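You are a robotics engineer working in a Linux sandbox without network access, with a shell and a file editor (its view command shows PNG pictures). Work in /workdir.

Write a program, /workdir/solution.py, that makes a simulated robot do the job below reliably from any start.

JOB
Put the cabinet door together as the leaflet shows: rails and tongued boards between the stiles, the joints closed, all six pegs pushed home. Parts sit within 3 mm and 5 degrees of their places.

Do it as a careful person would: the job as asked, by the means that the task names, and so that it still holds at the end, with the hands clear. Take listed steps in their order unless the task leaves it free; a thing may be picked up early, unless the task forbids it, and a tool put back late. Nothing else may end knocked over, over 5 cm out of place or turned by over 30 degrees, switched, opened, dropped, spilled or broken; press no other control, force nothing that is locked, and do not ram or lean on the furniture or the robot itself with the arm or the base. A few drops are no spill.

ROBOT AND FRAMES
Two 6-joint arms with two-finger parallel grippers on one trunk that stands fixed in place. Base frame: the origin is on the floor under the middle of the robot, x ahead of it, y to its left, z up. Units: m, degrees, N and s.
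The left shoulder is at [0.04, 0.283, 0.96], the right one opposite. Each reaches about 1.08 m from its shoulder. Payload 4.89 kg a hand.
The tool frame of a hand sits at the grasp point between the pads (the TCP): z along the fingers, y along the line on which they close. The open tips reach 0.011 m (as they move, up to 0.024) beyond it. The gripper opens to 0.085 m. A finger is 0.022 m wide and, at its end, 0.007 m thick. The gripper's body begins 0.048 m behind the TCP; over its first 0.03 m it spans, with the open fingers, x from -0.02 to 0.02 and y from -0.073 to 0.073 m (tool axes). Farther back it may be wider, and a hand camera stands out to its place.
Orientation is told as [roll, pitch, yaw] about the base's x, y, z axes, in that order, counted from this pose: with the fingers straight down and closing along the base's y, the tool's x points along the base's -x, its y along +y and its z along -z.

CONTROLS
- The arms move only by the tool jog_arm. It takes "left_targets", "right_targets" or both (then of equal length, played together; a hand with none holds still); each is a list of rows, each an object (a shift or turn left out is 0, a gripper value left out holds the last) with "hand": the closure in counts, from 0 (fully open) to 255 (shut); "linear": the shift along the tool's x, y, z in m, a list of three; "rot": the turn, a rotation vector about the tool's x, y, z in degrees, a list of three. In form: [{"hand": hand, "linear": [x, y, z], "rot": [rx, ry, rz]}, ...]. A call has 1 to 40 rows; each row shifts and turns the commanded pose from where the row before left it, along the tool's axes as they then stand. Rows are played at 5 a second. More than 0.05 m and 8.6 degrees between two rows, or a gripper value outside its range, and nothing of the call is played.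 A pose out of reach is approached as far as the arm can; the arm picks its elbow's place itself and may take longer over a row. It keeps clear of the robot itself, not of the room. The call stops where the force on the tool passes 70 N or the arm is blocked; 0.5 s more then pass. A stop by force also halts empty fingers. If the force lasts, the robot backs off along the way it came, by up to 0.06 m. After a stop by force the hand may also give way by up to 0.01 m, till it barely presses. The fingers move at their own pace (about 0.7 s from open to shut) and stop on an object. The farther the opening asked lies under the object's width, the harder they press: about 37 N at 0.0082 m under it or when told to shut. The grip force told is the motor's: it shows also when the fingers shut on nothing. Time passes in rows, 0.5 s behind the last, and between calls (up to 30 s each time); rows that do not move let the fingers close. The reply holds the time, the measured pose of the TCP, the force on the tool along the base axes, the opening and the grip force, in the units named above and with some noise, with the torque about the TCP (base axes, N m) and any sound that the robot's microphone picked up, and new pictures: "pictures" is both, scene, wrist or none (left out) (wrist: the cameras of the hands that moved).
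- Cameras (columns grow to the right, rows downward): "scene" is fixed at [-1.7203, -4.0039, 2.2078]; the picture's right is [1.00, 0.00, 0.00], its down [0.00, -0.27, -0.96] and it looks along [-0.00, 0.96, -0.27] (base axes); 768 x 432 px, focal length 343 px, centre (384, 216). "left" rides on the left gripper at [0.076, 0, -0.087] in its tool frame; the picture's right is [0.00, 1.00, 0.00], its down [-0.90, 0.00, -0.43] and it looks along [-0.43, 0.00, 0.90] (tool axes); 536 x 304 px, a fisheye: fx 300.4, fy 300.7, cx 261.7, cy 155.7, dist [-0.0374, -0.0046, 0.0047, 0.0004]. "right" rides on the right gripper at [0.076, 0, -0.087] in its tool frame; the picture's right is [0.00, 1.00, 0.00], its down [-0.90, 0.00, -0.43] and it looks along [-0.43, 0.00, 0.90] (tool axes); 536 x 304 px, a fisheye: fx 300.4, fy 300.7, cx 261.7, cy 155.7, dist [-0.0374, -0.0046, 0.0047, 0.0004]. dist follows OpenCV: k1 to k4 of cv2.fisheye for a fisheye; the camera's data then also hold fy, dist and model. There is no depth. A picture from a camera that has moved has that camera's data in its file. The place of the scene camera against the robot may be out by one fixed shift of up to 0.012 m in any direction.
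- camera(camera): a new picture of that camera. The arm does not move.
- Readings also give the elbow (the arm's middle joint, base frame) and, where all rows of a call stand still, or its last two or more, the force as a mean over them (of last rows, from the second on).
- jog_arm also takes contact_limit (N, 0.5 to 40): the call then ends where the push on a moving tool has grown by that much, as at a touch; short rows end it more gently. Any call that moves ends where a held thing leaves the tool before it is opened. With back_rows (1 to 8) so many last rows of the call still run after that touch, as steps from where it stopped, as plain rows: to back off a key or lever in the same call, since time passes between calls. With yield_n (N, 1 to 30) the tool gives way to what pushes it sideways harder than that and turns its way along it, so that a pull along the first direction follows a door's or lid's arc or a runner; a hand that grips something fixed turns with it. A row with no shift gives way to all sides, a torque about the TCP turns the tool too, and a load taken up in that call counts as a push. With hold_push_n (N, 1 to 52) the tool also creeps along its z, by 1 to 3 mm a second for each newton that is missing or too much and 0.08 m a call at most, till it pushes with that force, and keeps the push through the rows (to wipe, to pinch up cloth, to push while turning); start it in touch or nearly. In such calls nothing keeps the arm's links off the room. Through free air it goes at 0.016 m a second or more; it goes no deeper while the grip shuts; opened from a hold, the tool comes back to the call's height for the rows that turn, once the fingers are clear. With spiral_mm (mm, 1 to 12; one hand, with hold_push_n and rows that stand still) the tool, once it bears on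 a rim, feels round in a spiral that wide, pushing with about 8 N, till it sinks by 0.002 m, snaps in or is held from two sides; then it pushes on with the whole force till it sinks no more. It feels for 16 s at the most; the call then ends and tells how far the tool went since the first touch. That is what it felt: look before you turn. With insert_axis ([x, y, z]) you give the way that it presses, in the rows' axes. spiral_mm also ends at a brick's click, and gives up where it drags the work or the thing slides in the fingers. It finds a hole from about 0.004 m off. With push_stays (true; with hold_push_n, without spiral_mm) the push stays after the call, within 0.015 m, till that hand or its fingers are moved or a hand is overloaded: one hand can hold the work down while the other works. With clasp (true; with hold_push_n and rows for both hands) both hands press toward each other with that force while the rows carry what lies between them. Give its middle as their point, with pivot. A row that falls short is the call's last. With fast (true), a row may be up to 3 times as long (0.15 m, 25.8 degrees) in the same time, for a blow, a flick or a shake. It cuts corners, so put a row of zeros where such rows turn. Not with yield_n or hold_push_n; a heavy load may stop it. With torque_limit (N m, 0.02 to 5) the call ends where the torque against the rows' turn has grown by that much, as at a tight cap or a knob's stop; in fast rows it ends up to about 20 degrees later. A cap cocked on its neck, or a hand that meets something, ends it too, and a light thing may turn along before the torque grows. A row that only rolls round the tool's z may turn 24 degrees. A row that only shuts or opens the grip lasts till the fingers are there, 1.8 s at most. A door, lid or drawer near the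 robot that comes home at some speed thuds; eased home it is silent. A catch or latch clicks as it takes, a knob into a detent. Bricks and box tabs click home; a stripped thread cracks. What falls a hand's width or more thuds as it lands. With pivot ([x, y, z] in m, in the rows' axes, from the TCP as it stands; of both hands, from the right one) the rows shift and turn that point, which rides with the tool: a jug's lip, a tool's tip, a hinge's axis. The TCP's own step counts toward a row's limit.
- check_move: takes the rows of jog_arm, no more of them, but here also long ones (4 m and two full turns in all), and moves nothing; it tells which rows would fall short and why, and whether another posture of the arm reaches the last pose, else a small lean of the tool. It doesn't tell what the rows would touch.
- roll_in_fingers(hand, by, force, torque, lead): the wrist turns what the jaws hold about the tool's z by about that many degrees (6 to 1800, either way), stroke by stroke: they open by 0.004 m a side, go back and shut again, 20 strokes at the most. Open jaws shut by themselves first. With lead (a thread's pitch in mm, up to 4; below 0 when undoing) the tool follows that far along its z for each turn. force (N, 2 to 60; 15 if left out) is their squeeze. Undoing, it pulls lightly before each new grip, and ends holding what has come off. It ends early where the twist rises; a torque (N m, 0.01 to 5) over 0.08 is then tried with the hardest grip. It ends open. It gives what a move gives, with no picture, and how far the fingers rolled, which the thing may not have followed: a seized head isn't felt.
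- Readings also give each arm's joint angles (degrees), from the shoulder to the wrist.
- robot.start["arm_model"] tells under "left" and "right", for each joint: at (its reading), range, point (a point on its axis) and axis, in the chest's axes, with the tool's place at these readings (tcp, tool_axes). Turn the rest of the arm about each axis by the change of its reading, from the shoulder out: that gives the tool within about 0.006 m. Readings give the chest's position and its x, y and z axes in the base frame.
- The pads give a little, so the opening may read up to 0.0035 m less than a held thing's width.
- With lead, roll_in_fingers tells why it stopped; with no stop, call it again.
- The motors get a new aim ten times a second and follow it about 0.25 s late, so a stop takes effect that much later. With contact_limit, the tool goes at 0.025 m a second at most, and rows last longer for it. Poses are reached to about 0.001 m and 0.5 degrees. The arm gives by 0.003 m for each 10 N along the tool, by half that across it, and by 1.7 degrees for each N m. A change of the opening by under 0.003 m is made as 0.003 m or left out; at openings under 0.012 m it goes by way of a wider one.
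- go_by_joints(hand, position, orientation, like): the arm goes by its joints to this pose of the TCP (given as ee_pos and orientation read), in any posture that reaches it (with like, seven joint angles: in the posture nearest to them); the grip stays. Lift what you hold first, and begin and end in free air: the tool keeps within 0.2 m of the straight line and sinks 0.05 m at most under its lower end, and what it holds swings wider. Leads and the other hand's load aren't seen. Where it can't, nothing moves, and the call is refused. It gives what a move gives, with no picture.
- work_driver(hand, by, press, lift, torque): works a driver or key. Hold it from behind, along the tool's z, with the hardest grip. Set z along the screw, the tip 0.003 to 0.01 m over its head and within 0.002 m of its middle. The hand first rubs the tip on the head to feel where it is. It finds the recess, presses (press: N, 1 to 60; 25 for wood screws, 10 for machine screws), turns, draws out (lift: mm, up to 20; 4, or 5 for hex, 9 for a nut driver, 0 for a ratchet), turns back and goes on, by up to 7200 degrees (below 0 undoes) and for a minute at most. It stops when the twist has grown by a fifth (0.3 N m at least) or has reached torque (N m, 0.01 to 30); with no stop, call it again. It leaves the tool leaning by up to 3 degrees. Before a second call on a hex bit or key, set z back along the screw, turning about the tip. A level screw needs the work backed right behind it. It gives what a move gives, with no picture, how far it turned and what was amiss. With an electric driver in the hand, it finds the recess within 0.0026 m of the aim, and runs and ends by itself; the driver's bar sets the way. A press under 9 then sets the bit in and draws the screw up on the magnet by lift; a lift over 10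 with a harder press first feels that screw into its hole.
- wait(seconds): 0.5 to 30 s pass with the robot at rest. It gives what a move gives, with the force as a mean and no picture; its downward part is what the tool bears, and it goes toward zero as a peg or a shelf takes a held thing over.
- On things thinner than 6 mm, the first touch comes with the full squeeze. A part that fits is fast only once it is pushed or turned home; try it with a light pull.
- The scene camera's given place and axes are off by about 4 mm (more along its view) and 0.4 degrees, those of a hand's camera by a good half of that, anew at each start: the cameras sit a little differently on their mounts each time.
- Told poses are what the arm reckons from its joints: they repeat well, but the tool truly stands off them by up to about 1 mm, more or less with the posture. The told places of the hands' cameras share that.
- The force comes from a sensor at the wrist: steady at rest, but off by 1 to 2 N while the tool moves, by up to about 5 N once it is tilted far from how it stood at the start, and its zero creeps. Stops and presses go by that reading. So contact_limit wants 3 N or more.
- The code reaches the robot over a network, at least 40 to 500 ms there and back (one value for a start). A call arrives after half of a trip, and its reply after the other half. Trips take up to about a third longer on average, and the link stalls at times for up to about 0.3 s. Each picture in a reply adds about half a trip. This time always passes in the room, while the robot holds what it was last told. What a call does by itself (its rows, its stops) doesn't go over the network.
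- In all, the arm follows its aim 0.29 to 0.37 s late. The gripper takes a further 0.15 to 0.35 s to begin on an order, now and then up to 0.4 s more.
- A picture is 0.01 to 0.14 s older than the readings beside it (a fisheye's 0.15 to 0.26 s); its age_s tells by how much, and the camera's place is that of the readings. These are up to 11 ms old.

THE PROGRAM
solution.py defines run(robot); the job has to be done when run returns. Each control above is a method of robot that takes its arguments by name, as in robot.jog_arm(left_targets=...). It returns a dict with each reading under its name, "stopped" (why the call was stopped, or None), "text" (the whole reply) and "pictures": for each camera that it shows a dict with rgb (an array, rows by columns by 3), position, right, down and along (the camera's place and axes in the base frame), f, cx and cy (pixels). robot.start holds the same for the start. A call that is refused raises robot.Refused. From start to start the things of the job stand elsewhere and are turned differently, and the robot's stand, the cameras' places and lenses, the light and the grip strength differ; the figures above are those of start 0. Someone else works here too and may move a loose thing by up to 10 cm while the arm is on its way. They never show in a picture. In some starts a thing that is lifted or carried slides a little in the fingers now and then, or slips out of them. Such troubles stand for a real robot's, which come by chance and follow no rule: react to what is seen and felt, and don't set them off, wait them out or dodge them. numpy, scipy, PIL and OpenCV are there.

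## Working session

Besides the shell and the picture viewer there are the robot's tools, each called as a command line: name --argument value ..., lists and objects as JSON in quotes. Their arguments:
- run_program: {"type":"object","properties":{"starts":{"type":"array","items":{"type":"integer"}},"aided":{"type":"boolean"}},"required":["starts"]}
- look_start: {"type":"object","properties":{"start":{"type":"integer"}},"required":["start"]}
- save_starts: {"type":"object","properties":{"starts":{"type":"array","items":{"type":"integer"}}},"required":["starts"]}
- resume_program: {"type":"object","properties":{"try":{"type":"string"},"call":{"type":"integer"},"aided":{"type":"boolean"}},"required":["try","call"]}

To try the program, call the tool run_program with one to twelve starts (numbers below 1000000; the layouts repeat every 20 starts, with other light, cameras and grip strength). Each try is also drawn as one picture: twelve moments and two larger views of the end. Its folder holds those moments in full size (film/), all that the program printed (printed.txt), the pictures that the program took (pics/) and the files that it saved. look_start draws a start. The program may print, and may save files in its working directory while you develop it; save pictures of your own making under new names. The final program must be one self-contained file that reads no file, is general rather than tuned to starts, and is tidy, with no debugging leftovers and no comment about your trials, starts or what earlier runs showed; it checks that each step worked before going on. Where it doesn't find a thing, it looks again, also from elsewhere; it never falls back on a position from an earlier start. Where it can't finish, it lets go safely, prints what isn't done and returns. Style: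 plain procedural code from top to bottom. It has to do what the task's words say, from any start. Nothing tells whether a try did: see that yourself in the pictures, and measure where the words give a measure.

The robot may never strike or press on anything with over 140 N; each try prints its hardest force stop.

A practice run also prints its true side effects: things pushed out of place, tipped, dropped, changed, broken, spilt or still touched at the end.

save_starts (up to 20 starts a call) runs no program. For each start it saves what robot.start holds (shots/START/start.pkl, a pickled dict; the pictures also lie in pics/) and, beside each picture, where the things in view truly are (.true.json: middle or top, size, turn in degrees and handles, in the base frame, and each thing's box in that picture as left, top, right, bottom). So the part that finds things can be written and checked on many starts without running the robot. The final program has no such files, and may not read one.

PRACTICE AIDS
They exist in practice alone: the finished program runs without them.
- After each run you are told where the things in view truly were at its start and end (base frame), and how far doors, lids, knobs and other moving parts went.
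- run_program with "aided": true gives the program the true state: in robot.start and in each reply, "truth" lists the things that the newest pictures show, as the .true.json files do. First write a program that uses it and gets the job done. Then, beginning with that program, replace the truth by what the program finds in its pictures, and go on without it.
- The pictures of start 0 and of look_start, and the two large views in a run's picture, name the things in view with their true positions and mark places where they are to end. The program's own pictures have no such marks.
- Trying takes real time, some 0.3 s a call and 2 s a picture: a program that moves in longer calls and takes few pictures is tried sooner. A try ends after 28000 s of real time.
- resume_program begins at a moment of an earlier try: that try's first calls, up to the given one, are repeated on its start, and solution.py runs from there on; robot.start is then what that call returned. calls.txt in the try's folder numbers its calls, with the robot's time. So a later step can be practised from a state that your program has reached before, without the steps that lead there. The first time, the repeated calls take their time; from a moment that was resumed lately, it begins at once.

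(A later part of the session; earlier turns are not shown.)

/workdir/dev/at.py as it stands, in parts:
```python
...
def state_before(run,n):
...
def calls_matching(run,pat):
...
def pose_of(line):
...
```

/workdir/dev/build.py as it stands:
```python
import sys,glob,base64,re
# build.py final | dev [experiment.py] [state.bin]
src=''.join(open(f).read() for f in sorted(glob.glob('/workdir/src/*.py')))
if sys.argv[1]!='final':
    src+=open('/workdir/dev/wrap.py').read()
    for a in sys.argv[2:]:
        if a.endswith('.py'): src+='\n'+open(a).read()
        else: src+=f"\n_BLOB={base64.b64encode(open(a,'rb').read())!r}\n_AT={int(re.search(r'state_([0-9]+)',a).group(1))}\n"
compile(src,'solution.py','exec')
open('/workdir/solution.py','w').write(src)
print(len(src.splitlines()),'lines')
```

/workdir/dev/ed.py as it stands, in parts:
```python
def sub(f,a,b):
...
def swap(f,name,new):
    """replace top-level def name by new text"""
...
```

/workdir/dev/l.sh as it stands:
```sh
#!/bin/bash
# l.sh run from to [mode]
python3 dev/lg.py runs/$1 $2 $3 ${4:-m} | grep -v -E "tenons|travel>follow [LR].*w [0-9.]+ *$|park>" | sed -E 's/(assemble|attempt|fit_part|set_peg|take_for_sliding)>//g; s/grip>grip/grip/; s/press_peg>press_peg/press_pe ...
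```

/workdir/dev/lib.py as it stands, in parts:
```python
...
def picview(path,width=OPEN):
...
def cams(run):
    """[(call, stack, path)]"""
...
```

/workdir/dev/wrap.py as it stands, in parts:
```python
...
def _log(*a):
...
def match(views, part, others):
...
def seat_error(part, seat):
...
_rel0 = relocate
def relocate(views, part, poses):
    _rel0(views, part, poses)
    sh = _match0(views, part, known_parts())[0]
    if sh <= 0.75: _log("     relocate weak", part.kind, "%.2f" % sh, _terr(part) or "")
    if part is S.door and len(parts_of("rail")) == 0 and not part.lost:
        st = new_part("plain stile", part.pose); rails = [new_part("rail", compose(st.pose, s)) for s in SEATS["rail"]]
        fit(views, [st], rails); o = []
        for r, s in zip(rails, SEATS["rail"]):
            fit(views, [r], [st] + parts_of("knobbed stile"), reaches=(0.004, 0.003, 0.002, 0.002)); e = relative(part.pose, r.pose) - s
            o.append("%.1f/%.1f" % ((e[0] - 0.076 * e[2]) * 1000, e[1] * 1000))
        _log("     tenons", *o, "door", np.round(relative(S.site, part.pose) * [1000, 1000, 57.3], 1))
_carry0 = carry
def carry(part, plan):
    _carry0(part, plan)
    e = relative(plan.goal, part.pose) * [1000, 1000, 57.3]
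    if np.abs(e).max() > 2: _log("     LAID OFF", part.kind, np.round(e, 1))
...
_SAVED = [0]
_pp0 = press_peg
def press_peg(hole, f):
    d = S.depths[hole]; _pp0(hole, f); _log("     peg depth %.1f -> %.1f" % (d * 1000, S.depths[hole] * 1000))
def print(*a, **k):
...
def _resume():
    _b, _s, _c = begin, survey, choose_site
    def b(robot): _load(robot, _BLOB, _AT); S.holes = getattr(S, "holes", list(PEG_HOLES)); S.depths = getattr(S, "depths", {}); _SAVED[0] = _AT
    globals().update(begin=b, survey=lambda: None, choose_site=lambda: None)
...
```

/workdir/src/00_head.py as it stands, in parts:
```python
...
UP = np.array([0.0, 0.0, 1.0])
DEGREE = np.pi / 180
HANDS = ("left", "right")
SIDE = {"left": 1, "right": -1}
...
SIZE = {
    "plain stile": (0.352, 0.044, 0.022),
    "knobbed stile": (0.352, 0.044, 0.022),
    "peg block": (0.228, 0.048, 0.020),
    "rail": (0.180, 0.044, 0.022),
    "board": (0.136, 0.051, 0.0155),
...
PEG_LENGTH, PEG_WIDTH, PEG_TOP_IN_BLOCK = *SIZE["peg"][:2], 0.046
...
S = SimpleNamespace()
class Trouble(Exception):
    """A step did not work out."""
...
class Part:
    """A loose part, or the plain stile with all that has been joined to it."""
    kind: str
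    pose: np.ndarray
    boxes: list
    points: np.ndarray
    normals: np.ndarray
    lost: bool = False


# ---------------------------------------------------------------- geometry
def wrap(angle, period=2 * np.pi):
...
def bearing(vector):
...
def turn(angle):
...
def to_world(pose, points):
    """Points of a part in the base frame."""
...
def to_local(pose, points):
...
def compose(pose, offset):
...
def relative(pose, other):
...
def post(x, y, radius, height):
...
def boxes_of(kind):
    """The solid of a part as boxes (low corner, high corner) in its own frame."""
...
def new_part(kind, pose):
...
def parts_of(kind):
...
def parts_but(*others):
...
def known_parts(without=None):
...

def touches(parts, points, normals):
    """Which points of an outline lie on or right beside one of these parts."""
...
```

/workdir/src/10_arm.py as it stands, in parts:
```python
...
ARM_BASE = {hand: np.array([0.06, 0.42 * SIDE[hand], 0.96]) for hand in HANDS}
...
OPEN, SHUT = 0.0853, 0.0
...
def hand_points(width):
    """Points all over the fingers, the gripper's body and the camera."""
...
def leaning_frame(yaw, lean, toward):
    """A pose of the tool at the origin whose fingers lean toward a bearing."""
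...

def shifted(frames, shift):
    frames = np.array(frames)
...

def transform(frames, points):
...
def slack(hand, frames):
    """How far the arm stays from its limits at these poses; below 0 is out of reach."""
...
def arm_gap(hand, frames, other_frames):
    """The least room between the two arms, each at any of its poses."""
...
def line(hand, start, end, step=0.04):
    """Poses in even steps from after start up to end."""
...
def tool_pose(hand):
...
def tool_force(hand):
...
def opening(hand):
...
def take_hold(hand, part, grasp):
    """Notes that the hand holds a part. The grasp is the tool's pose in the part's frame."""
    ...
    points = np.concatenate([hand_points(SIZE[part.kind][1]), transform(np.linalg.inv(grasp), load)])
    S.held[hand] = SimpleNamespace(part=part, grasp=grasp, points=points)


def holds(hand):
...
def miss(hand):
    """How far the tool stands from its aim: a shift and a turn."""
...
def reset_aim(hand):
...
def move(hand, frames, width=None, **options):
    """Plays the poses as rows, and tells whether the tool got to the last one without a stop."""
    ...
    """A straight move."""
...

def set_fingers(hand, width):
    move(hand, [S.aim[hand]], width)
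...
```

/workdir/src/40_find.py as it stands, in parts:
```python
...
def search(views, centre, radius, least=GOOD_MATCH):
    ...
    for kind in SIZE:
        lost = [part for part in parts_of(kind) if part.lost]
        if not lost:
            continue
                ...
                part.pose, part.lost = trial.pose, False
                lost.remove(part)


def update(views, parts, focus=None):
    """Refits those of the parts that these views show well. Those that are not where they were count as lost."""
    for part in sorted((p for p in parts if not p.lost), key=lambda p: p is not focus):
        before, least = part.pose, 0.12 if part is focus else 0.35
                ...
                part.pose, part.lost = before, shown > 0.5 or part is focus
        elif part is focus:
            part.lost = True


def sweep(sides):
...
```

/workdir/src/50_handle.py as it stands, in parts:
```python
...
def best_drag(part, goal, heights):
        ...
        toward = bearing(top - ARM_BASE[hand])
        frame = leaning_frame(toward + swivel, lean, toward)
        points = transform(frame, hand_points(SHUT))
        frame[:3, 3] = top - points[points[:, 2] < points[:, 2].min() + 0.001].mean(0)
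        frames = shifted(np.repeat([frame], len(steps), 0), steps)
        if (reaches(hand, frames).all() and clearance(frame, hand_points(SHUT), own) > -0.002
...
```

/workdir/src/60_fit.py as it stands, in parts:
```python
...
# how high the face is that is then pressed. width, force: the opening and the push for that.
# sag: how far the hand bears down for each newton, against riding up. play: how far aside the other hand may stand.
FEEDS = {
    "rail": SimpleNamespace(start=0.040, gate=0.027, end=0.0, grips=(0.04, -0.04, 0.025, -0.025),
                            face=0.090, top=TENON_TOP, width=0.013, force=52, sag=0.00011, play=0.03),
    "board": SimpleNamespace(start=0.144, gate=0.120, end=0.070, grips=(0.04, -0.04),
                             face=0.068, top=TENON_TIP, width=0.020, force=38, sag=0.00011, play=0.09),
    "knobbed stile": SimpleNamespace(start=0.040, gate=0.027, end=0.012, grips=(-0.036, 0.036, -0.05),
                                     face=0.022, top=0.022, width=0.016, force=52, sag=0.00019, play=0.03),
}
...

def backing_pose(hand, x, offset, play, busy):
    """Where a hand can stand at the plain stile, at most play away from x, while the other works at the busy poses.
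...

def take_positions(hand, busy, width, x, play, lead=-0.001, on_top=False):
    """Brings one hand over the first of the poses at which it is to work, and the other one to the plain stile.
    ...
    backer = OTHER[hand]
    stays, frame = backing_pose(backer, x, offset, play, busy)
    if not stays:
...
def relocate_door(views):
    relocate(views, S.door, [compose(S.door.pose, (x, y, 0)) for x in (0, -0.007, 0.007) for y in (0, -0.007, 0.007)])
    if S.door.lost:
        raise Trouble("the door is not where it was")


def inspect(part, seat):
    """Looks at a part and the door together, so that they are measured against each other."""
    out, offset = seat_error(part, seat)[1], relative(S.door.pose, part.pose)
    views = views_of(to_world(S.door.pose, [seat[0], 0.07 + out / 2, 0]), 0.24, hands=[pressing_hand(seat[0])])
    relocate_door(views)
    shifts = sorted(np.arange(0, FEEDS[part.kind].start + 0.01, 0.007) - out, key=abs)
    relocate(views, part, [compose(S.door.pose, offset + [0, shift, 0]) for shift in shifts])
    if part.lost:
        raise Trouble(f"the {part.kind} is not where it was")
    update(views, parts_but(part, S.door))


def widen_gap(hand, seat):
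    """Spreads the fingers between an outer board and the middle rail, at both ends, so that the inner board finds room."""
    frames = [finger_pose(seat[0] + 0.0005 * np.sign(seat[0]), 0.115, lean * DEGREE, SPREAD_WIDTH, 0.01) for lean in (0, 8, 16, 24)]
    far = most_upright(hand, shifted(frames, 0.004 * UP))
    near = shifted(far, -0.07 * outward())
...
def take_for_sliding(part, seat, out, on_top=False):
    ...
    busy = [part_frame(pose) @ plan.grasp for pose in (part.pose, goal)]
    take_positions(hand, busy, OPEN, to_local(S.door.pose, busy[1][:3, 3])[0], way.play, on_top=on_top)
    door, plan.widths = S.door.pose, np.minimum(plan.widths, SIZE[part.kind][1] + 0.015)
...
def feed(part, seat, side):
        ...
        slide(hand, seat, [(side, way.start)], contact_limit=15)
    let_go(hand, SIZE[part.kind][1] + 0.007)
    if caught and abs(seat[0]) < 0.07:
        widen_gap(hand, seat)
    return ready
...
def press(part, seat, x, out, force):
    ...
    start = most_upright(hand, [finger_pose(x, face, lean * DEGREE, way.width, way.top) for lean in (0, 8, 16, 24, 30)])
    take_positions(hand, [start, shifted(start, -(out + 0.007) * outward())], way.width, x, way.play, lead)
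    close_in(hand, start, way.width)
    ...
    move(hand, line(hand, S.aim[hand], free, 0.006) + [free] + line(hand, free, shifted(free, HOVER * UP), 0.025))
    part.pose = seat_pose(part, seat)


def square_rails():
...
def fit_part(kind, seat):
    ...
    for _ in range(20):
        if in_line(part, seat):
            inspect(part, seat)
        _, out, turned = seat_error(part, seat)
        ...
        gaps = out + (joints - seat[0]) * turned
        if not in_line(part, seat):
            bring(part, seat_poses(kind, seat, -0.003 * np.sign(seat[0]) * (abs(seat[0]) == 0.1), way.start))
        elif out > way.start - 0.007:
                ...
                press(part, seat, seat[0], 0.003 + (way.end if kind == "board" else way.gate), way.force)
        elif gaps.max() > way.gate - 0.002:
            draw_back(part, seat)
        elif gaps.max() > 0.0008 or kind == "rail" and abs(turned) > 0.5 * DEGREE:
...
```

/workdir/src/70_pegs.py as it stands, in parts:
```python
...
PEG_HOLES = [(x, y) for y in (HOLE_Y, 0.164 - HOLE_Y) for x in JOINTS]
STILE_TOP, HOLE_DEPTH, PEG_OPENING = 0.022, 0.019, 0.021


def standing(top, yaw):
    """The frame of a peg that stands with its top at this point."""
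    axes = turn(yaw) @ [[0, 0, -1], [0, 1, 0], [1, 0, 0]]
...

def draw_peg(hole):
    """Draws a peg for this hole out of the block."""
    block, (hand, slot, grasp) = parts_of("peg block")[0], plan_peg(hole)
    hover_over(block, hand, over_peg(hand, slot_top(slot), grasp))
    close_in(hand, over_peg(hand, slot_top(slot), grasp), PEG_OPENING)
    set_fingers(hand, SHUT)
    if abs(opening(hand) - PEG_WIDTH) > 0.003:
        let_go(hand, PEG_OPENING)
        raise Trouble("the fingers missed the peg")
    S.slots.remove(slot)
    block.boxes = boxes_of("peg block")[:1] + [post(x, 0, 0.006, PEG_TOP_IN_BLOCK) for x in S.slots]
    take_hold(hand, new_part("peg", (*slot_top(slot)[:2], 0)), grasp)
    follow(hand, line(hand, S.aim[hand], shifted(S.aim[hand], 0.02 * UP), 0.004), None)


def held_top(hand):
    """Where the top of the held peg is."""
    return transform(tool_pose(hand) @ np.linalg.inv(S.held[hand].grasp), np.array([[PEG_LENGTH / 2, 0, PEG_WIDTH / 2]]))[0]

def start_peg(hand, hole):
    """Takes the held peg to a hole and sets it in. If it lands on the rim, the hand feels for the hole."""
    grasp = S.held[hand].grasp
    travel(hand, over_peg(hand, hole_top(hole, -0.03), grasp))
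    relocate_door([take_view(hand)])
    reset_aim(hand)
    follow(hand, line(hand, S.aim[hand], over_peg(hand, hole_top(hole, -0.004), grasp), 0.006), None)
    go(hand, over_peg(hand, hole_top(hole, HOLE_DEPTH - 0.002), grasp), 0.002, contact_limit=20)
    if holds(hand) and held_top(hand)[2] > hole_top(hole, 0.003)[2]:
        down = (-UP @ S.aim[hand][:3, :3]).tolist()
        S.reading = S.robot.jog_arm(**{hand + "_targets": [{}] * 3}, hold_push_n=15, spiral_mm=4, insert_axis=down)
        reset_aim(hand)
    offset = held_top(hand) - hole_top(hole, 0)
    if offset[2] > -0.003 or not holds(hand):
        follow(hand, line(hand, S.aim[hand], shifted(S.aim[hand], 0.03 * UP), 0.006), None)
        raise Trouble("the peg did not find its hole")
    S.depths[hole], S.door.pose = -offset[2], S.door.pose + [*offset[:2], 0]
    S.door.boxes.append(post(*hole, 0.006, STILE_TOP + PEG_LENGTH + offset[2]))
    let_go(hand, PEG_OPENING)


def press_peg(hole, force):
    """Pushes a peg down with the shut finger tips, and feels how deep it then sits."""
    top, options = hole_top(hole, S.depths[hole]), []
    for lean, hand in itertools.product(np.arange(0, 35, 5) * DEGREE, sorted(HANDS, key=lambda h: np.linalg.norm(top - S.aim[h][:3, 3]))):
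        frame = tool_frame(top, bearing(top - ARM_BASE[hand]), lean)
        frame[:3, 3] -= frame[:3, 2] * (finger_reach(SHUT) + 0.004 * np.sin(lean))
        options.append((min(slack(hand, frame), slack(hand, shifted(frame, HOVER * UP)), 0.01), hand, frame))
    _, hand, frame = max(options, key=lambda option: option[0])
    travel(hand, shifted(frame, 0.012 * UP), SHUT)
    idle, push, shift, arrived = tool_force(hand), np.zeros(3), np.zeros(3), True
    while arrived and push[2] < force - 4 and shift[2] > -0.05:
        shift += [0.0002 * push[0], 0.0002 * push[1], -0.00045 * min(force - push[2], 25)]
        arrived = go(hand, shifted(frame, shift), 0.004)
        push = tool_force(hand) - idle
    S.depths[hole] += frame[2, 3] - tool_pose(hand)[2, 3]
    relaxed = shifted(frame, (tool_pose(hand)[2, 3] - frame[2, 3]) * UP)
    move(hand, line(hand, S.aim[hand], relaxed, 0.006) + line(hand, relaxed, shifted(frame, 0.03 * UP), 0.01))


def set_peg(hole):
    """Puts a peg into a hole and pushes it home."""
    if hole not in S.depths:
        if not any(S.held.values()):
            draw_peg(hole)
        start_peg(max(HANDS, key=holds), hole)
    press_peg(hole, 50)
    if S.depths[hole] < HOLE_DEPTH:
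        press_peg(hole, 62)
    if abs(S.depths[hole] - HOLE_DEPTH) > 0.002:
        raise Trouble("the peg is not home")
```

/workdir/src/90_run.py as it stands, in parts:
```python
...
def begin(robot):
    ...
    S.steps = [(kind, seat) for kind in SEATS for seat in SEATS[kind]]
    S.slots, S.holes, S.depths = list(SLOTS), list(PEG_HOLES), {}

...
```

```bash
cd /workdir && cat > /tmp/fill.py <<'EOF'
exec(open('/workdir/dev/at.py').read())
import collections
res=collections.defaultdict(list)
for run in sorted(glob.glob('runs/030_*')):
    cs=cams(run); byn={c[0]:c for c in cs}
    L=calls_matching(run,r'match relocate|seat_error')
    by=collections.defaultdict(list)
    for n,l in L: by[n].append(l)
    for n,ls in by.items():
        if n not in byn or 'inspect' not in byn[n][1]: continue
        d=[l for l in ls if 'relocate plain stile' in l]; se=[l for l in ls if 'seat_error' in l]
        if not d or not se: continue
        state_before(run,n); S.door.pose=pose_of(d[-1]); kind,seat=S.steps[0]
        m=re.search(r'side ([-\d.]+) out ([-\d.]+) turn ([-\d.]+)',se[0]); side,out,t=map(float,m.groups())
        v=picview(byn[n][2]); L_,W,H=SIZE[kind]
        def fill(off):
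            pose=compose(S.door.pose,np.add(seat,off))
            xs=np.linspace(-0.05,0.05,11)*(3.2 if 'stile' in kind else 1)
            pts=to_world(pose,[(x,y,H) for x in xs for y in (-0.012,0.012)])
            s=shade([v],S.door,to_local(S.door.pose,pts)); s=s[~np.isnan(s)]
            return np.percentile(s,[10,30,50]) if len(s)>4 else [np.nan]*3
        res[kind,'true'].append([*fill((side/1000,out/1000,np.radians(t))),int(run[-3:]),n])
        if out>30: res[kind,'empty'].append([*fill((0,0,0)),int(run[-3:]),n])
for k,r in sorted(res.items()):
    r=np.array(r); r=r[~np.isnan(r[:,0])]; print(k,len(r))
    for j,nm in enumerate(('p10','p30','p50')): print('   ',nm,np.percentile(r[:,j],[0,2,10,50,90,98,100]).round(2))
    if k[1]=='true': print(r[np.argsort(r[:,1])[:4]])
EOF
python3 /tmp/fill.py
```

```text
Traceback (most recent call last):
  File "/tmp/fill.py", line 13, in <module>
    state_before(run,n); S.door.pose=pose_of(d[-1]); kind,seat=S.steps[0]
                                                               ~~~~~~~^^^
IndexError: list index out of range
```

```bash
cd /workdir && sed -i 's/state_before(run,n); S.door.pose/state_before(run,n-1); S.door.pose/' /tmp/fill.py && python3 /tmp/fill.py
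```

```text
('board', 'empty') 66
    p10 [0.43 0.43 0.44 0.46 0.6  0.62 0.62]
    p30 [0.46 0.46 0.47 0.49 0.66 0.69 0.69]
    p50 [0.5  0.5  0.52 0.54 0.73 0.75 0.75]
('board', 'true') 92
    p10 [0.36 0.43 0.83 0.89 1.02 1.11 1.12]
    p30 [0.4  0.47 0.99 1.09 1.28 1.29 1.32]
    p50 [0.45 0.51 1.06 1.26 1.5  1.54 1.55]
[[  0.3573   0.3991   0.4674 106.     365.    ]
 [  0.3809   0.4151   0.4512 106.     351.    ]
 [  0.4351   0.4805   0.5211 106.     337.    ]
 [  0.7504   0.9075   1.0358 105.     459.    ]]
('knobbed stile', 'empty') 4
    p10 [0.25 0.25 0.25 0.25 0.27 0.27 0.27]
    p30 [0.27 0.27 0.27 0.3  0.31 0.31 0.31]
    p50 [0.33 0.33 0.34 0.37 0.39 0.39 0.39]
('knobbed stile', 'true') 8
    p10 [0.84 0.84 0.85 0.86 0.91 0.93 0.94]
    p30 [0.94 0.94 0.94 0.95 0.99 0.99 0.99]
    p50 [1.01 1.01 1.01 1.04 1.11 1.12 1.12]
[[  0.8542   0.9369   1.0086 110.     537.    ]
 [  0.855    0.941    1.0098 105.     475.    ]
 [  0.8649   0.942    1.0385 111.     496.    ]
 [  0.8699   0.9441   1.0722 105.     507.    ]]
('rail', 'empty') 43
    p10 [0.36 0.37 0.39 0.48 0.6  0.65 0.65]
    p30 [0.51 0.52 0.54 0.61 0.66 0.74 0.74]
    p50 [0.61 0.63 0.66 0.71 0.78 0.83 0.94]
('rail', 'true') 80
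    p10 [0.5  0.5  0.54 0.59 0.66 0.69 0.74]
    p30 [0.6  0.61 0.63 0.72 0.77 0.81 0.83]
    p50 [0.69 0.7  0.73 0.79 0.88 0.9  0.95]
[[  0.5152   0.6003   0.6968 118.     113.    ]
 [  0.5241   0.6061   0.7222 111.      75.    ]
 [  0.4973   0.6075   0.6862 118.      85.    ]
 [  0.5219   0.6178   0.7286 106.     104.    ]]
```

```bash
cd /workdir && grep -H "match relocate" runs/030_*/log.txt | awk '{k=$4; print k, $NF}' | sort | awk '{a[$1]=a[$1]" "$2} END{for(k in a){print k; print substr(a[k],1,400)}}'; bash dev/l.sh 030_start106 318 340 | cut -c1-200
```

```text
knobbed
 0.28 0.28 0.29 0.31 0.31 0.40 0.45 0.49 0.51 0.53
plain
 0.23 0.24 0.25 0.25 0.26 0.27 0.27 0.27 0.27 0.30 0.31 0.35 0.36 0.37 0.37 0.37 0.37 0.38 0.38 0.39 0.39 0.39 0.39 0.40 0.42 0.42 0.43 0.44 0.46 0.46 0.47 0.47 0.48 0.48 0.48 0.49 0.49 0.49 0.50 0.50 0.51 0.51 0.54 0.54 0.55 0.58 0.59 0.59 0.59 0.59 0.59 0.59 0.59 0.59 0.60 0.60 0.60 0.60 0.60 0.60 0.60 0.60 0.60 0.60 0.60 0.60 0.60 0.60 0.61 0.61 0.61 0.61 0.61 0.61 0.61 0.61 0.61 0.61 0.61 0.61
board
 0.00 0.00 0.00 0.00 0.00 0.00 0.00 0.00 0.00 0.00 0.00 0.00 0.00 0.50 0.50 0.50 0.50 0.50 0.50 0.50 0.50 0.50 0.50 0.50 0.57 0.58 0.65 0.99 1.00 1.00 1.00 1.00 1.00 1.00 1.00 1.00 1.00 1.00 1.00 1.00 1.00 1.00 1.00 1.00 1.00 1.00 1.00 1.00 1.00 1.00 1.00 1.00 1.00 1.00 1.00 1.00 1.00 1.00 1.00 1.00 1.00 1.00 1.00 1.00 1.00 1.00 1.00 1.00 1.00 1.00 1.00 1.00 1.00 1.00 1.00 1.00 1.00 1.00 1.00 1.00
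rail
 0.64 0.64 0.64 0.64 0.64 0.64 0.64 0.64 0.64 0.64 0.64 0.64 0.64 0.64 0.64 0.64 0.64 0.64 0.64 0.64 0.64 0.64 0.64 0.64 0.64 0.64 0.64 0.64 0.64 0.64 0.64 0.64 0.64 0.64 0.64 0.64 0.64 0.98 0.98 0.98 0.98 0.98 0.98 0.98 0.98 0.98 0.98 0.98 0.98 0.98 0.98 0.98 0.98 0.98 0.98 0.98 0.98 0.98 0.98 0.98 0.98 0.98 0.98 0.98 0.98 0.98 0.98 0.98 0.98 0.98 0.98 0.98 0.98 0.98 0.98 0.99
318 press R 5 [0.8003 -0.1469 0.7698] [-0.2 -2.0 0.9] F [35.7 -3.1 1.2] w 0.0204 ('oF' [-32.2 2.5 3.0] 0.7593) 
319 press R 10 [0.8213 -0.1435 0.8421] [-0.1 0.0 1.5] F [-0.5 -0.3 -0.4] w 0.0204 
 match relocate plain stile [0.6542 -0.0488 -90.5969] 0.97 0.73 
 match relocate board [0.7359 -0.1468 1.6923] 1.00 0.57 
 match update board [0.7474 -0.3966 26.7507] 0.97 0.79 
 board 0.1 side -2.9 out 0.7 turn 2.29
== saved fit_part_board 323
 board 0.048 side 170.7 out 164.7 turn 15.34
 match update board [0.8985 -0.2705 14.8086] 1.00 1.00 
 match update board [0.9445 -0.3948 3.4831] 1.00 0.71 
327 carry>grip>close_in R 15 {cl7} [0.8988 -0.2701 0.7641] [0.0 -0.1 14.7] F [-0.5 0.1 0.7] w 0.0745 
328 carry>grip>set_fingers R 1 [0.8988 -0.2701 0.7644] [0.0 -0.1 14.7] F [-1.0 -0.2 1.0] w 0.0512 g33 
 match grip board [0.8989 -0.2704 14.7487] 1.00 0.41 
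 grip board right in tool mm [-0. 0.4 0. ] deg [ 0. -0.1 0.05]
330 carry>lay_down>travel>follow R 12 [0.8797 -0.0981 0.7894] [0.2 0.1 -0.5] F [-0.9 0.2 -0.4] w 0.0512 g33 
331 bring>carry>carry>lay_down R 9 {cl9} [0.8801 -0.098 0.7646] [0.2 0.0 -0.6] F [-0.6 -0.5 0.9] w 0.0512 g33 
333 carry>carry>lay_down>let_go R 4 [0.8803 -0.0979 0.839] [0.2 0.0 -0.6] F [-0.6 -0.3 -0.3] w 0.0745 
 match update board [0.8801 -0.0983 -0.4296] 1.00 1.00 
 match update plain stile [0.6544 -0.0493 -90.4241] 0.85 0.40 
 match relocate plain stile [0.6541 -0.0491 -90.5107] 0.97 0.62 
 match relocate board [0.7527 -0.0963 -0.6821] 1.00 0.00 
 match update board [0.9444 -0.3955 4.1591] 1.00 0.50 
 board 0.048 side -1.7 out 17.1 turn -0.17
```

```bash
cd /workdir && cp -r src /tmp/src_030 && cat > /tmp/p1.py <<'EOF'
exec(open('/workdir/dev/ed.py').read())
# ---- head
sub('src/00_head.py','''    """A loose part, or the plain stile with all that has been joined to it."""
''','''    """A loose part, or the plain stile with all that has been joined to it.

    offset is the pose in the door's frame of a part that has entered the door but is not yet home.
    """
''')
sub('src/00_head.py','''    lost: bool = False
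''','''    lost: bool = False
    offset: np.ndarray = None
''')
sub('src/00_head.py','''def touches(parts''','''def move_along():
    """A part that has entered the door goes where the door goes."""
    for part in S.parts:
        if part.offset is not None:
            part.pose, part.lost = compose(S.door.pose, part.offset), S.door.lost


def touches(parts''')
sub('src/10_arm.py','''    S.held[hand] = SimpleNamespace(part=part, grasp=grasp, points=points)
''','''    S.held[hand], part.offset = SimpleNamespace(part=part, grasp=grasp, points=points), None
''')
sub('src/10_arm.py','''def shifted(frames, shift):''','''def tip_pose(point, yaw, lean, toward):
    """The pose of the tool at which the lowest spot of the shut finger tips is at this point."""
    frame = leaning_frame(yaw, lean, toward)
    points = transform(frame, hand_points(SHUT))
    return shifted(frame, point - points[points[:, 2] < points[:, 2].min() + 0.001].mean(0))


def shifted(frames, shift):''')
sub('src/50_handle.py','''        frame = leaning_frame(toward + swivel, lean, toward)
        points = transform(frame, hand_points(SHUT))
        frame[:3, 3] = top - points[points[:, 2] < points[:, 2].min() + 0.001].mean(0)
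''','''        frame = tip_pose(top, toward + swivel, lean, toward)
''')
# ---- find
sub('src/40_find.py','''        lost = [part for part in parts_of(kind) if part.lost]
''','''        lost = [part for part in parts_of(kind) if part.lost and part.offset is None]
''')
sub('src/40_find.py','''                lost.remove(part)
''','''                lost.remove(part)
        move_along()
''')
sub('src/40_find.py','''    for part in sorted((p for p in parts if not p.lost), key=lambda p: p is not focus):''','''    for part in sorted((p for p in parts if not p.lost and p.offset is None), key=lambda p: p is not focus):''')
sub('src/40_find.py','''        elif part is focus:
            part.lost = True
''','''        elif part is focus:
            part.lost = True
    move_along()
''')
# ---- fit
f='src/60_fit.py'
sub(f,', against riding up. play: how far aside the other hand may stand.',', against riding up.')
sub(f,'force=52, sag=0.00011, play=0.03)','force=52, sag=0.00011)')
sub(f,', play=0.09)',')')
sub(f,'sag=0.00019, play=0.03)','sag=0.00019)')
swap(f,'backing_pose','''
def backing_pose(hand, x, offset, busy):
    """Where a hand can stand at the plain stile, with a finger to each side of x, while the other works at the busy poses.

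    The offset counts from the stile's back. If the hand stands well already, it stays.
    """
    busy, options = [*busy, *shifted(busy, HOVER * UP)], []
    for shift, lean in itertools.product((0, 0.015, 0.03, 0.042), (27, 34, 20, 12, 41)):
        frame = shifted(finger_pose(np.clip(x - shift * SIDE[hand], -0.132, 0.132), -0.022, lean * DEGREE, BACKING_WIDTH), offset)
        frames = np.array([frame, shifted(frame, HOVER * UP - 0.008 * outward())])
        room = min(arm_gap(hand, frames, busy), slack(hand, frames).min(), 0.012 if shift < BACKING_WIDTH / 2 else 0)
        stays = bool(S.backing) and np.abs(frame - S.backing.frame).max() < 0.007 and room > 0.002
        options.append((stays, room, frame))
    return max(options, key=lambda option: option[:2])[::2]
''')
sub(f,'def take_positions(hand, busy, width, x, play, lead','def take_positions(hand, busy, width, x, lead')
sub(f,'backing_pose(backer, x, offset, play, busy)','backing_pose(backer, x, offset, busy)')
sub(f,'[0], way.play, on_top=on_top)','[0], on_top=on_top)')
sub(f,'way.width, x, way.play, lead)','way.width, x, lead)')
swap(f,'relocate','''
def relocate(views, part, poses):
    """Fits a part from where it should be, then from other poses, and keeps the one that the views bear out best."""
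    trials, before = [], part.pose
    for part.pose in poses:
        fit(views, [part], known_parts(part))
        share, shown = match(views, part, known_parts())
        if share > (GOOD_MATCH if trials else FAIR_MATCH):
            trials.append((share + 0.5 * (shown > 0), tuple(part.pose)))
        trials.append((0, tuple(before)))
        if share > 0.75 and shown > 0:
            break
    score, pose = max(trials)
    part.pose, part.lost = np.array(pose), score == 0
''')
sub(f,'''for y in (0, -0.007, 0.007)])
    if S.door.lost:''','''for y in (0, -0.007, 0.007)])
    move_along()
    if S.door.lost:''')
swap(f,'inspect','''
def inspect(part, seat):
    """Looks at a part and the door together, so that they are measured against each other."""
    way, out, offset = FEEDS[part.kind], seat_error(part, seat)[1], relative(S.door.pose, part.pose)
    shifts = sorted(np.arange(0, way.start + 0.01, 0.007) - out, key=abs)
    for swivel in np.array([0, 40, -40]) * DEGREE:
        middle = to_world(S.door.pose, [seat[0], 0.07 + out / 2, 0])
        views = views_of(middle, 0.24, hands=[pressing_hand(seat[0])], swivel=swivel)
        relocate_door(views)
        relocate(views, part, [compose(S.door.pose, offset + [0, shift, 0]) for shift in shifts])
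        if not part.lost:
            part.offset = relative(S.door.pose, part.pose) if seat_error(part, seat)[1] < way.gate - 0.004 else None
            return update(views, parts_but(part, S.door))
    part.offset = None
    raise Trouble(f"the {part.kind} is not where it was")
''')
sub(f,'''    let_go(hand, SIZE[part.kind][1] + 0.007)
    if caught and abs''','''    let_go(hand, SIZE[part.kind][1] + 0.007)
    part.offset = None if caught else relative(S.door.pose, part.pose)
    if caught and abs''')
sub(f,'''    part.pose = seat_pose(part, seat)
''','''    part.pose = seat_pose(part, seat)
    part.offset = relative(S.door.pose, part.pose)
''')
sub(f,'''        if in_line(part, seat):
            inspect''','''        if in_line(part, seat) or part.offset is not None:
            inspect''')
sub(f,'''        if not in_line(part, seat):
            bring''','''        if not in_line(part, seat) and part.offset is None:
            bring''')
sub(f,'''        elif gaps.max() > way.gate - 0.002:
''','''        elif gaps.max() > way.gate - 0.002 or not in_line(part, seat):
''')
# ---- pegs
f='src/70_pegs.py'
sub(f,'''STILE_TOP, HOLE_DEPTH, PEG_OPENING = 0.022, 0.019, 0.021
''','''STILE_TOP, HOLE_DEPTH, PEG_OPENING = 0.022, 0.019, 0.021
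# Where the tip of a peg feels for its hole, along the tool's x and y.
FEELING = np.array([(0, 0), (1.7, 0), (-1.7, 0), (0, 1.6), (0, -1.6), (2, 1.8), (-2, -1.8), (2, -1.8), (-2, 1.8),
                    (3.6, 0), (-3.6, 0), (5.5, 0), (-5.5, 0)]) / 1000
''')
swap(f,'draw_peg','''
def draw_peg(hole):
    """Draws a peg for this hole out of the block."""
    block, (hand, slot, grasp) = parts_of("peg block")[0], plan_peg(hole)
    hover_over(block, hand, over_peg(hand, slot_top(slot), grasp))
    frame = over_peg(hand, slot_top(slot), grasp)
    close_in(hand, frame, PEG_OPENING)
    land(hand, frame)
    set_fingers(hand, SHUT)
    if abs(opening(hand) - PEG_WIDTH) > 0.003:
        let_go(hand, PEG_OPENING)
        raise Trouble("the fingers missed the peg")
    S.slots.remove(slot)
    block.boxes = boxes_of("peg block")[:1] + [post(x, 0, 0.006, PEG_TOP_IN_BLOCK) for x in S.slots]
    take_hold(hand, new_part("peg", (*slot_top(slot)[:2], 0)), grasp @ np.linalg.inv(frame) @ tool_pose(hand))
    follow(hand, line(hand, S.aim[hand], shifted(S.aim[hand], 0.02 * UP), 0.004), None)
''')
swap(f,'held_top','''
def probe(hand, frame):
    """Bears down lightly with the held peg from just over a pose, and tells how far below that pose it got."""
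    go(hand, shifted(frame, 0.003 * UP), 0.006)
    land(hand, shifted(frame, 0.003 * UP))
    go(hand, shifted(frame, -0.0052 * UP), 0.002)
    depth = frame[2, 3] - tool_pose(hand)[2, 3]
    if depth < 0.0013:
        go(hand, shifted(frame, 0.003 * UP), 0.004)
    return depth
''')
swap(f,'start_peg','''
def start_peg(hand, hole):
    """Takes the held peg to a hole and sets it in as deep as the grip will push it.

    A touch beside the hole tells the height of the rim. If the peg then does not sink, it tries round about.
    """
    grasp, beside = S.held[hand].grasp, (hole[0] - np.copysign(0.013, hole[0] + 0.01), hole[1])
    travel(hand, over_peg(hand, hole_top(hole, -0.03), grasp))
    relocate_door([take_view(hand)])
    over_hole = over_peg(hand, hole_top(hole, 0), grasp)
    if touch_down(hand, shifted(over_hole, hole_top(beside, 0) - hole_top(hole, 0))) and holds(hand):
        over_hole[2, 3] = tool_pose(hand)[2, 3]
        go(hand, shifted(S.aim[hand], 0.004 * UP))
        for x, y in FEELING:
            frame = shifted(over_hole, turn(bearing(over_hole[:3, 1])) @ [y, x, 0])
            if probe(hand, frame) >= 0.0013 and holds(hand):
                go(hand, shifted(frame, (0.002 - HOLE_DEPTH) * UP), 0.002, contact_limit=15)
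                S.pegs[hole] = (tool_pose(hand) - over_hole)[:3, 3] * [1, 1, 0]
                S.door.boxes.append(post(*hole, 0.006, STILE_TOP + PEG_LENGTH))
                go(hand, shifted(S.aim[hand], (tool_pose(hand) - S.aim[hand])[2, 3] * UP))
                return let_go(hand, PEG_OPENING)
    follow(hand, line(hand, S.aim[hand], shifted(S.aim[hand], 0.03 * UP), 0.006), None)
    raise Trouble("the peg did not find its hole")
''')
swap(f,'press_peg','''
def press_peg(hole, force):
    """Finds a peg's top with the shut finger tips, pushes straight down on it, and tells how deep it then sits."""
    top, options = hole_top(hole, 0) + S.pegs[hole], []
    for lean, hand in itertools.product((0, 14, 22, 30), sorted(HANDS, key=lambda h: np.linalg.norm(top - S.aim[h][:3, 3]))):
        toward = bearing(top - ARM_BASE[hand])
        frame = tip_pose(top, toward, lean * DEGREE, toward)
        options.append((min(slack(hand, frame), slack(hand, shifted(frame, HOVER * UP)), 0.01), hand, frame))
    _, hand, frame = max(options, key=lambda option: option[0])
    travel(hand, shifted(frame, 0.005 * UP), SHUT)
    idle, shift = tool_force(hand), np.zeros(3)
    go(hand, shifted(frame, -(HOLE_DEPTH + 0.005) * UP), 0.002, contact_limit=4)
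    for _ in range(16):
        push, (*drift, height) = tool_force(hand) - idle, (tool_pose(hand) - frame)[:3, 3]
        if push[2] > force - 3 or height < -HOLE_DEPTH - 0.003 or np.hypot(*drift) > 0.0035:
            break
        shift[:2] += 0.00015 * push[:2] - 0.7 * np.array(drift)
        shift[2] = (S.aim[hand] - frame)[2, 3] - 0.0005 * min(force - push[2], 12)
        go(hand, shifted(frame, shift), 0.003)
    relaxed = shifted(frame, height * UP)
    move(hand, line(hand, S.aim[hand], relaxed, 0.006) + line(hand, relaxed, shifted(frame, 0.02 * UP), 0.01))
    return -height
''')
swap(f,'set_peg','''
def set_peg(hole):
    """Puts a peg into a hole and pushes it home."""
    if hole not in S.pegs:
        if not any(S.held.values()):
            draw_peg(hole)
        start_peg(max(HANDS, key=holds), hole)
    depth = press_peg(hole, 50)
    if depth < HOLE_DEPTH - 0.0008:
        depth = press_peg(hole, 60)
    if abs(depth - HOLE_DEPTH) > 0.0025:
        raise Trouble("the peg is not home")
    S.door.boxes[-1] = post(*hole, 0.006, STILE_TOP + PEG_LENGTH - depth)
''')
sub('src/10_arm.py','''def set_fingers(hand''','''def land(hand, frame):
    """Makes up for the error with which the tool has come to a pose in free air."""
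    reset_aim(hand)
    if np.linalg.norm(miss(hand)[:3] + (S.aim[hand] - frame)[:3, 3]) > 0.0004:
        go(hand, frame)


def set_fingers(hand''')
sub('src/10_arm.py','np.linalg.norm(miss(hand)[:3] + (S.aim[hand] - frame)[:3, 3])','np.linalg.norm((S.aim[hand] - frame)[:3, 3])')
sub('src/90_run.py','S.slots, S.holes, S.depths =','S.slots, S.holes, S.pegs =')
sub('dev/wrap.py','''    d = S.depths[hole]; _pp0(hole, f); _log("     peg depth %.1f -> %.1f" % (d * 1000, S.depths[hole] * 1000))''','''    d = _pp0(hole, f); _log("     peg depth %.1f" % (d * 1000), "shift", S.pegs[hole] * 1000); return d
_pr0 = probe
def probe(hand, frame):
    d = _pr0(hand, frame); _log("     probe %.1f" % (d * 1000)); return d''')
sub('dev/wrap.py','S.depths = getattr(S, "depths", {})','S.pegs = getattr(S, "pegs", {})')
EOF
python3 /tmp/p1.py && ls runs/027_start1/state* | tail -3 && python3 dev/build.py dev runs/027_start1/state_0533*.bin
```

```text
runs/027_start1/state_0598_peg.bin
runs/027_start1/state_0614_peg.bin
runs/027_start1/state_0631_peg.bin
1917 lines
```

resume_program --try "027_start1" --call 533

```text
start 1: the program ran to its end; ended at 1679 s after 161 calls; force stops 0; side effects: none; picture: runs/032_start1/film.png
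truly, at the start (base frame, m): plain door stile middle [0.877, -0.043, 0.751], turned 119.0 degrees; knobbed door stile middle [0.685, -0.029, 0.764], turned -83.0 degrees; door rail middle [0.878, 0.207, 0.751], turned -103.0 degrees; door rail middle [0.929, 0.312, 0.751], turned -91.0 degrees; door rail middle [0.93, 0.392, 0.751], turned -83.0 degrees; tongued board middle [0.709, -0.27, 0.749], turned -91.0 degrees; tongued board middle [0.747, -0.396, 0.749], turned -69.0 degrees; tongued board middle [0.895, -0.263, 0.749], turned -96.0 degrees; tongued board middle [0.957, -0.389, 0.749], turned -61.0 degrees; door peg middle [0.701, 0.434, 0.768], turned -93.0 degrees; door peg middle [0.699, 0.396, 0.768], turned -93.0 degrees; door peg middle [0.697, 0.358, 0.768], turned -93.0 degrees; door peg middle [0.695, 0.32, 0.768], turned -93.0 degrees; door peg middle [0.693, 0.282, 0.768], turned -93.0 degrees; door peg middle [0.691, 0.244, 0.768], turned -93.0 degrees; peg block middle [0.696, 0.339, 0.75], turned -93.0 degrees
truly, at the end (base frame, m): plain door stile middle [0.657, -0.022, 0.751], turned 85.0 degrees; knobbed door stile middle [0.821, -0.036, 0.764], turned 85.0 degrees; door rail middle [0.751, 0.118, 0.751], turned -95.0 degrees; door rail middle [0.739, -0.029, 0.751], turned -95.0 degrees; door rail middle [0.726, -0.177, 0.751], turned -95.0 degrees; tongued board middle [0.734, -0.077, 0.749], turned -95.0 degrees; tongued board middle [0.747, 0.07, 0.749], turned -95.0 degrees; tongued board middle [0.73, -0.128, 0.749], turned -95.0 degrees; tongued board middle [0.742, 0.019, 0.749], turned -95.0 degrees; door peg middle [0.802, -0.183, 0.761], turned -135.0 degrees; door peg middle [0.815, -0.036, 0.761], turned -122.0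 degrees; door peg middle [0.828, 0.111, 0.761], turned -109.0 degrees; door peg middle [0.65, -0.17, 0.761], turned -128.0 degrees; door peg middle [0.663, -0.023, 0.761], turned -117.0 degrees; door peg middle [0.676, 0.125, 0.761], turned -103.0 degrees; peg block middle [0.696, 0.339, 0.75], turned -93.0 degrees
The door is together, and all six pegs are home.
calls 694 real 377
```

```bash
cd /workdir && grep -E "probe [-0-9]|peg depth|TROUBLE" runs/032_start1/log.txt | tr -s ' ' | tr '\n' ';'; echo; bash dev/l.sh 032_start1 534 565
```

```text
 probe 4.2; peg depth 19.7 shift [ 0.3685 -0.0611 -0. ]; probe 2.3; peg depth 19.6 shift [-0.0465 -0.3457 -0. ]; probe 3.1; peg depth 19.7 shift [-0.5834 -0.5645 -0. ]; probe 2.5; peg depth 19.6 shift [ 0.1558 -0.5367 -0. ]; probe 2.5; peg depth 19.7 shift [ 0.0887 0.1173 -0. ]; probe 2.7; peg depth 19.6 shift [ 0.608 -0.2665 -0. ];
 match update peg block [0.6967 0.3391 86.8756] 1.00 0.94 
538 draw_peg>close_in L 15 {cl7} [0.6926 0.244 0.7971] [-0.1 0.0 -15.9] F [0.6 1.2 -0.2] w 0.0209 
539 draw_peg>land L 1 [0.6914 0.2437 0.7961] [-0.1 0.0 -15.4] F [1.2 0.8 -0.1] w 0.0209 
541 draw_peg>follow L 6 [0.6913 0.2439 0.8159] [-0.1 0.0 -15.4] F [0.6 1.0 -1.0] w 0.0097 g44 
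542 start_peg>travel>follow L 9 [0.676 0.125 0.8384] [0.0 -0.1 -25.5] F [0.7 1.3 -0.4] w 0.0097 g44 
 match relocate plain stile [0.6577 -0.0217 -95.0268] 1.00 0.34 
544 start_peg>touch_down L 21 {cl4} [0.6752 0.1124 0.808] [0.0 -0.1 -25.5] F [1.0 0.9 0.7] w 0.0097 g44 ["stopped in row 17 (left hand): LIMIT
545 start_peg L 1 [0.6753 0.1123 0.8121] [0.0 -0.1 -25.5] F [0.8 1.2 -0.6] w 0.0097 g44 
546 start_peg>probe>probe L 3 [0.6766 0.1247 0.8111] [0.0 -0.1 -25.5] F [0.5 0.8 -0.4] w 0.0097 g44 
547 start_peg>probe>probe L 5 [0.6767 0.1246 0.8038] [-0.2 0.2 -25.1] F [0.0 1.3 3.2] w 0.0097 g44 
 probe 4.2
548 start_peg L 6 {cl15} [0.6768 0.1247 0.7935] [-0.1 0.2 -25.1] F [-0.9 1.3 7.5] w 0.0097 g44 
549 start_peg L 1 [0.6768 0.1247 0.7934] [-0.2 0.2 -25.1] F [1.1 0.8 0.7] w 0.0097 g45 
551 start_peg>let_go L 4 [0.6767 0.1247 0.8687] [-0.1 0.2 -25.1] F [0.8 0.8 -0.7] w 0.0212 
552 press_peg>travel>follow L 5 [0.6773 0.1251 0.8263] [-0.2 0.2 -25.1] F [1.1 0.9 -0.2] w 0.0 g31 
553 press_peg L 15 {cl4} [0.6772 0.1252 0.807] [-0.2 0.3 -25.6] F [1.2 0.9 0.5] w 0.0 g31 ["stopped in row 14 (left hand): LIMIT
554 press_peg L 3 [0.6777 0.1248 0.8044] [0.6 -0.3 -25.6] F [0.4 0.8 7.1] w 0.0 g34 
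555 press_peg L 3 [0.6774 0.1253 0.8025] [0.5 -0.4 -25.7] F [-1.0 0.4 13.9] w 0.0 g34 
556 press_peg L 3 [0.6773 0.1251 0.8023] [0.7 -0.4 -25.7] F [-4.6 3.7 27.0] w 0.0 g34 
557 press_peg L 3 [0.6772 0.1251 0.8022] [0.6 -0.7 -25.7] F [-5.1 2.4 39.2] w 0.0 g34 
558 press_peg L 2 [0.6771 0.125 0.8021] [0.8 -0.9 -25.7] F [-5.6 3.3 49.4] w 0.0 g34 
559 press_peg L 9 [0.6768 0.1251 0.8415] [0.5 -0.1 -25.6] F [1.0 1.0 -0.6] w 0.0 g31 
 peg depth 19.7 shift [ 0.3685 -0.0611 -0. ]
== saved set_peg_0.0 559
 match update peg block [0.697 0.339 86.851] 1.00 0.93 
563 draw_peg>close_in L 16 {cl7} [0.6937 0.2818 0.7974] [0.2 0.1 -12.4] F [0.8 0.7 0.0] w 0.0209 
564 draw_peg>land L 1 [0.6938 0.2819 0.7974] [-0.3 0.0 -11.9] F [0.8 0.9 0.1] w 0.0209 
```

```bash
cd /workdir && python3 dev/build.py dev
```

```text
1914 lines
```

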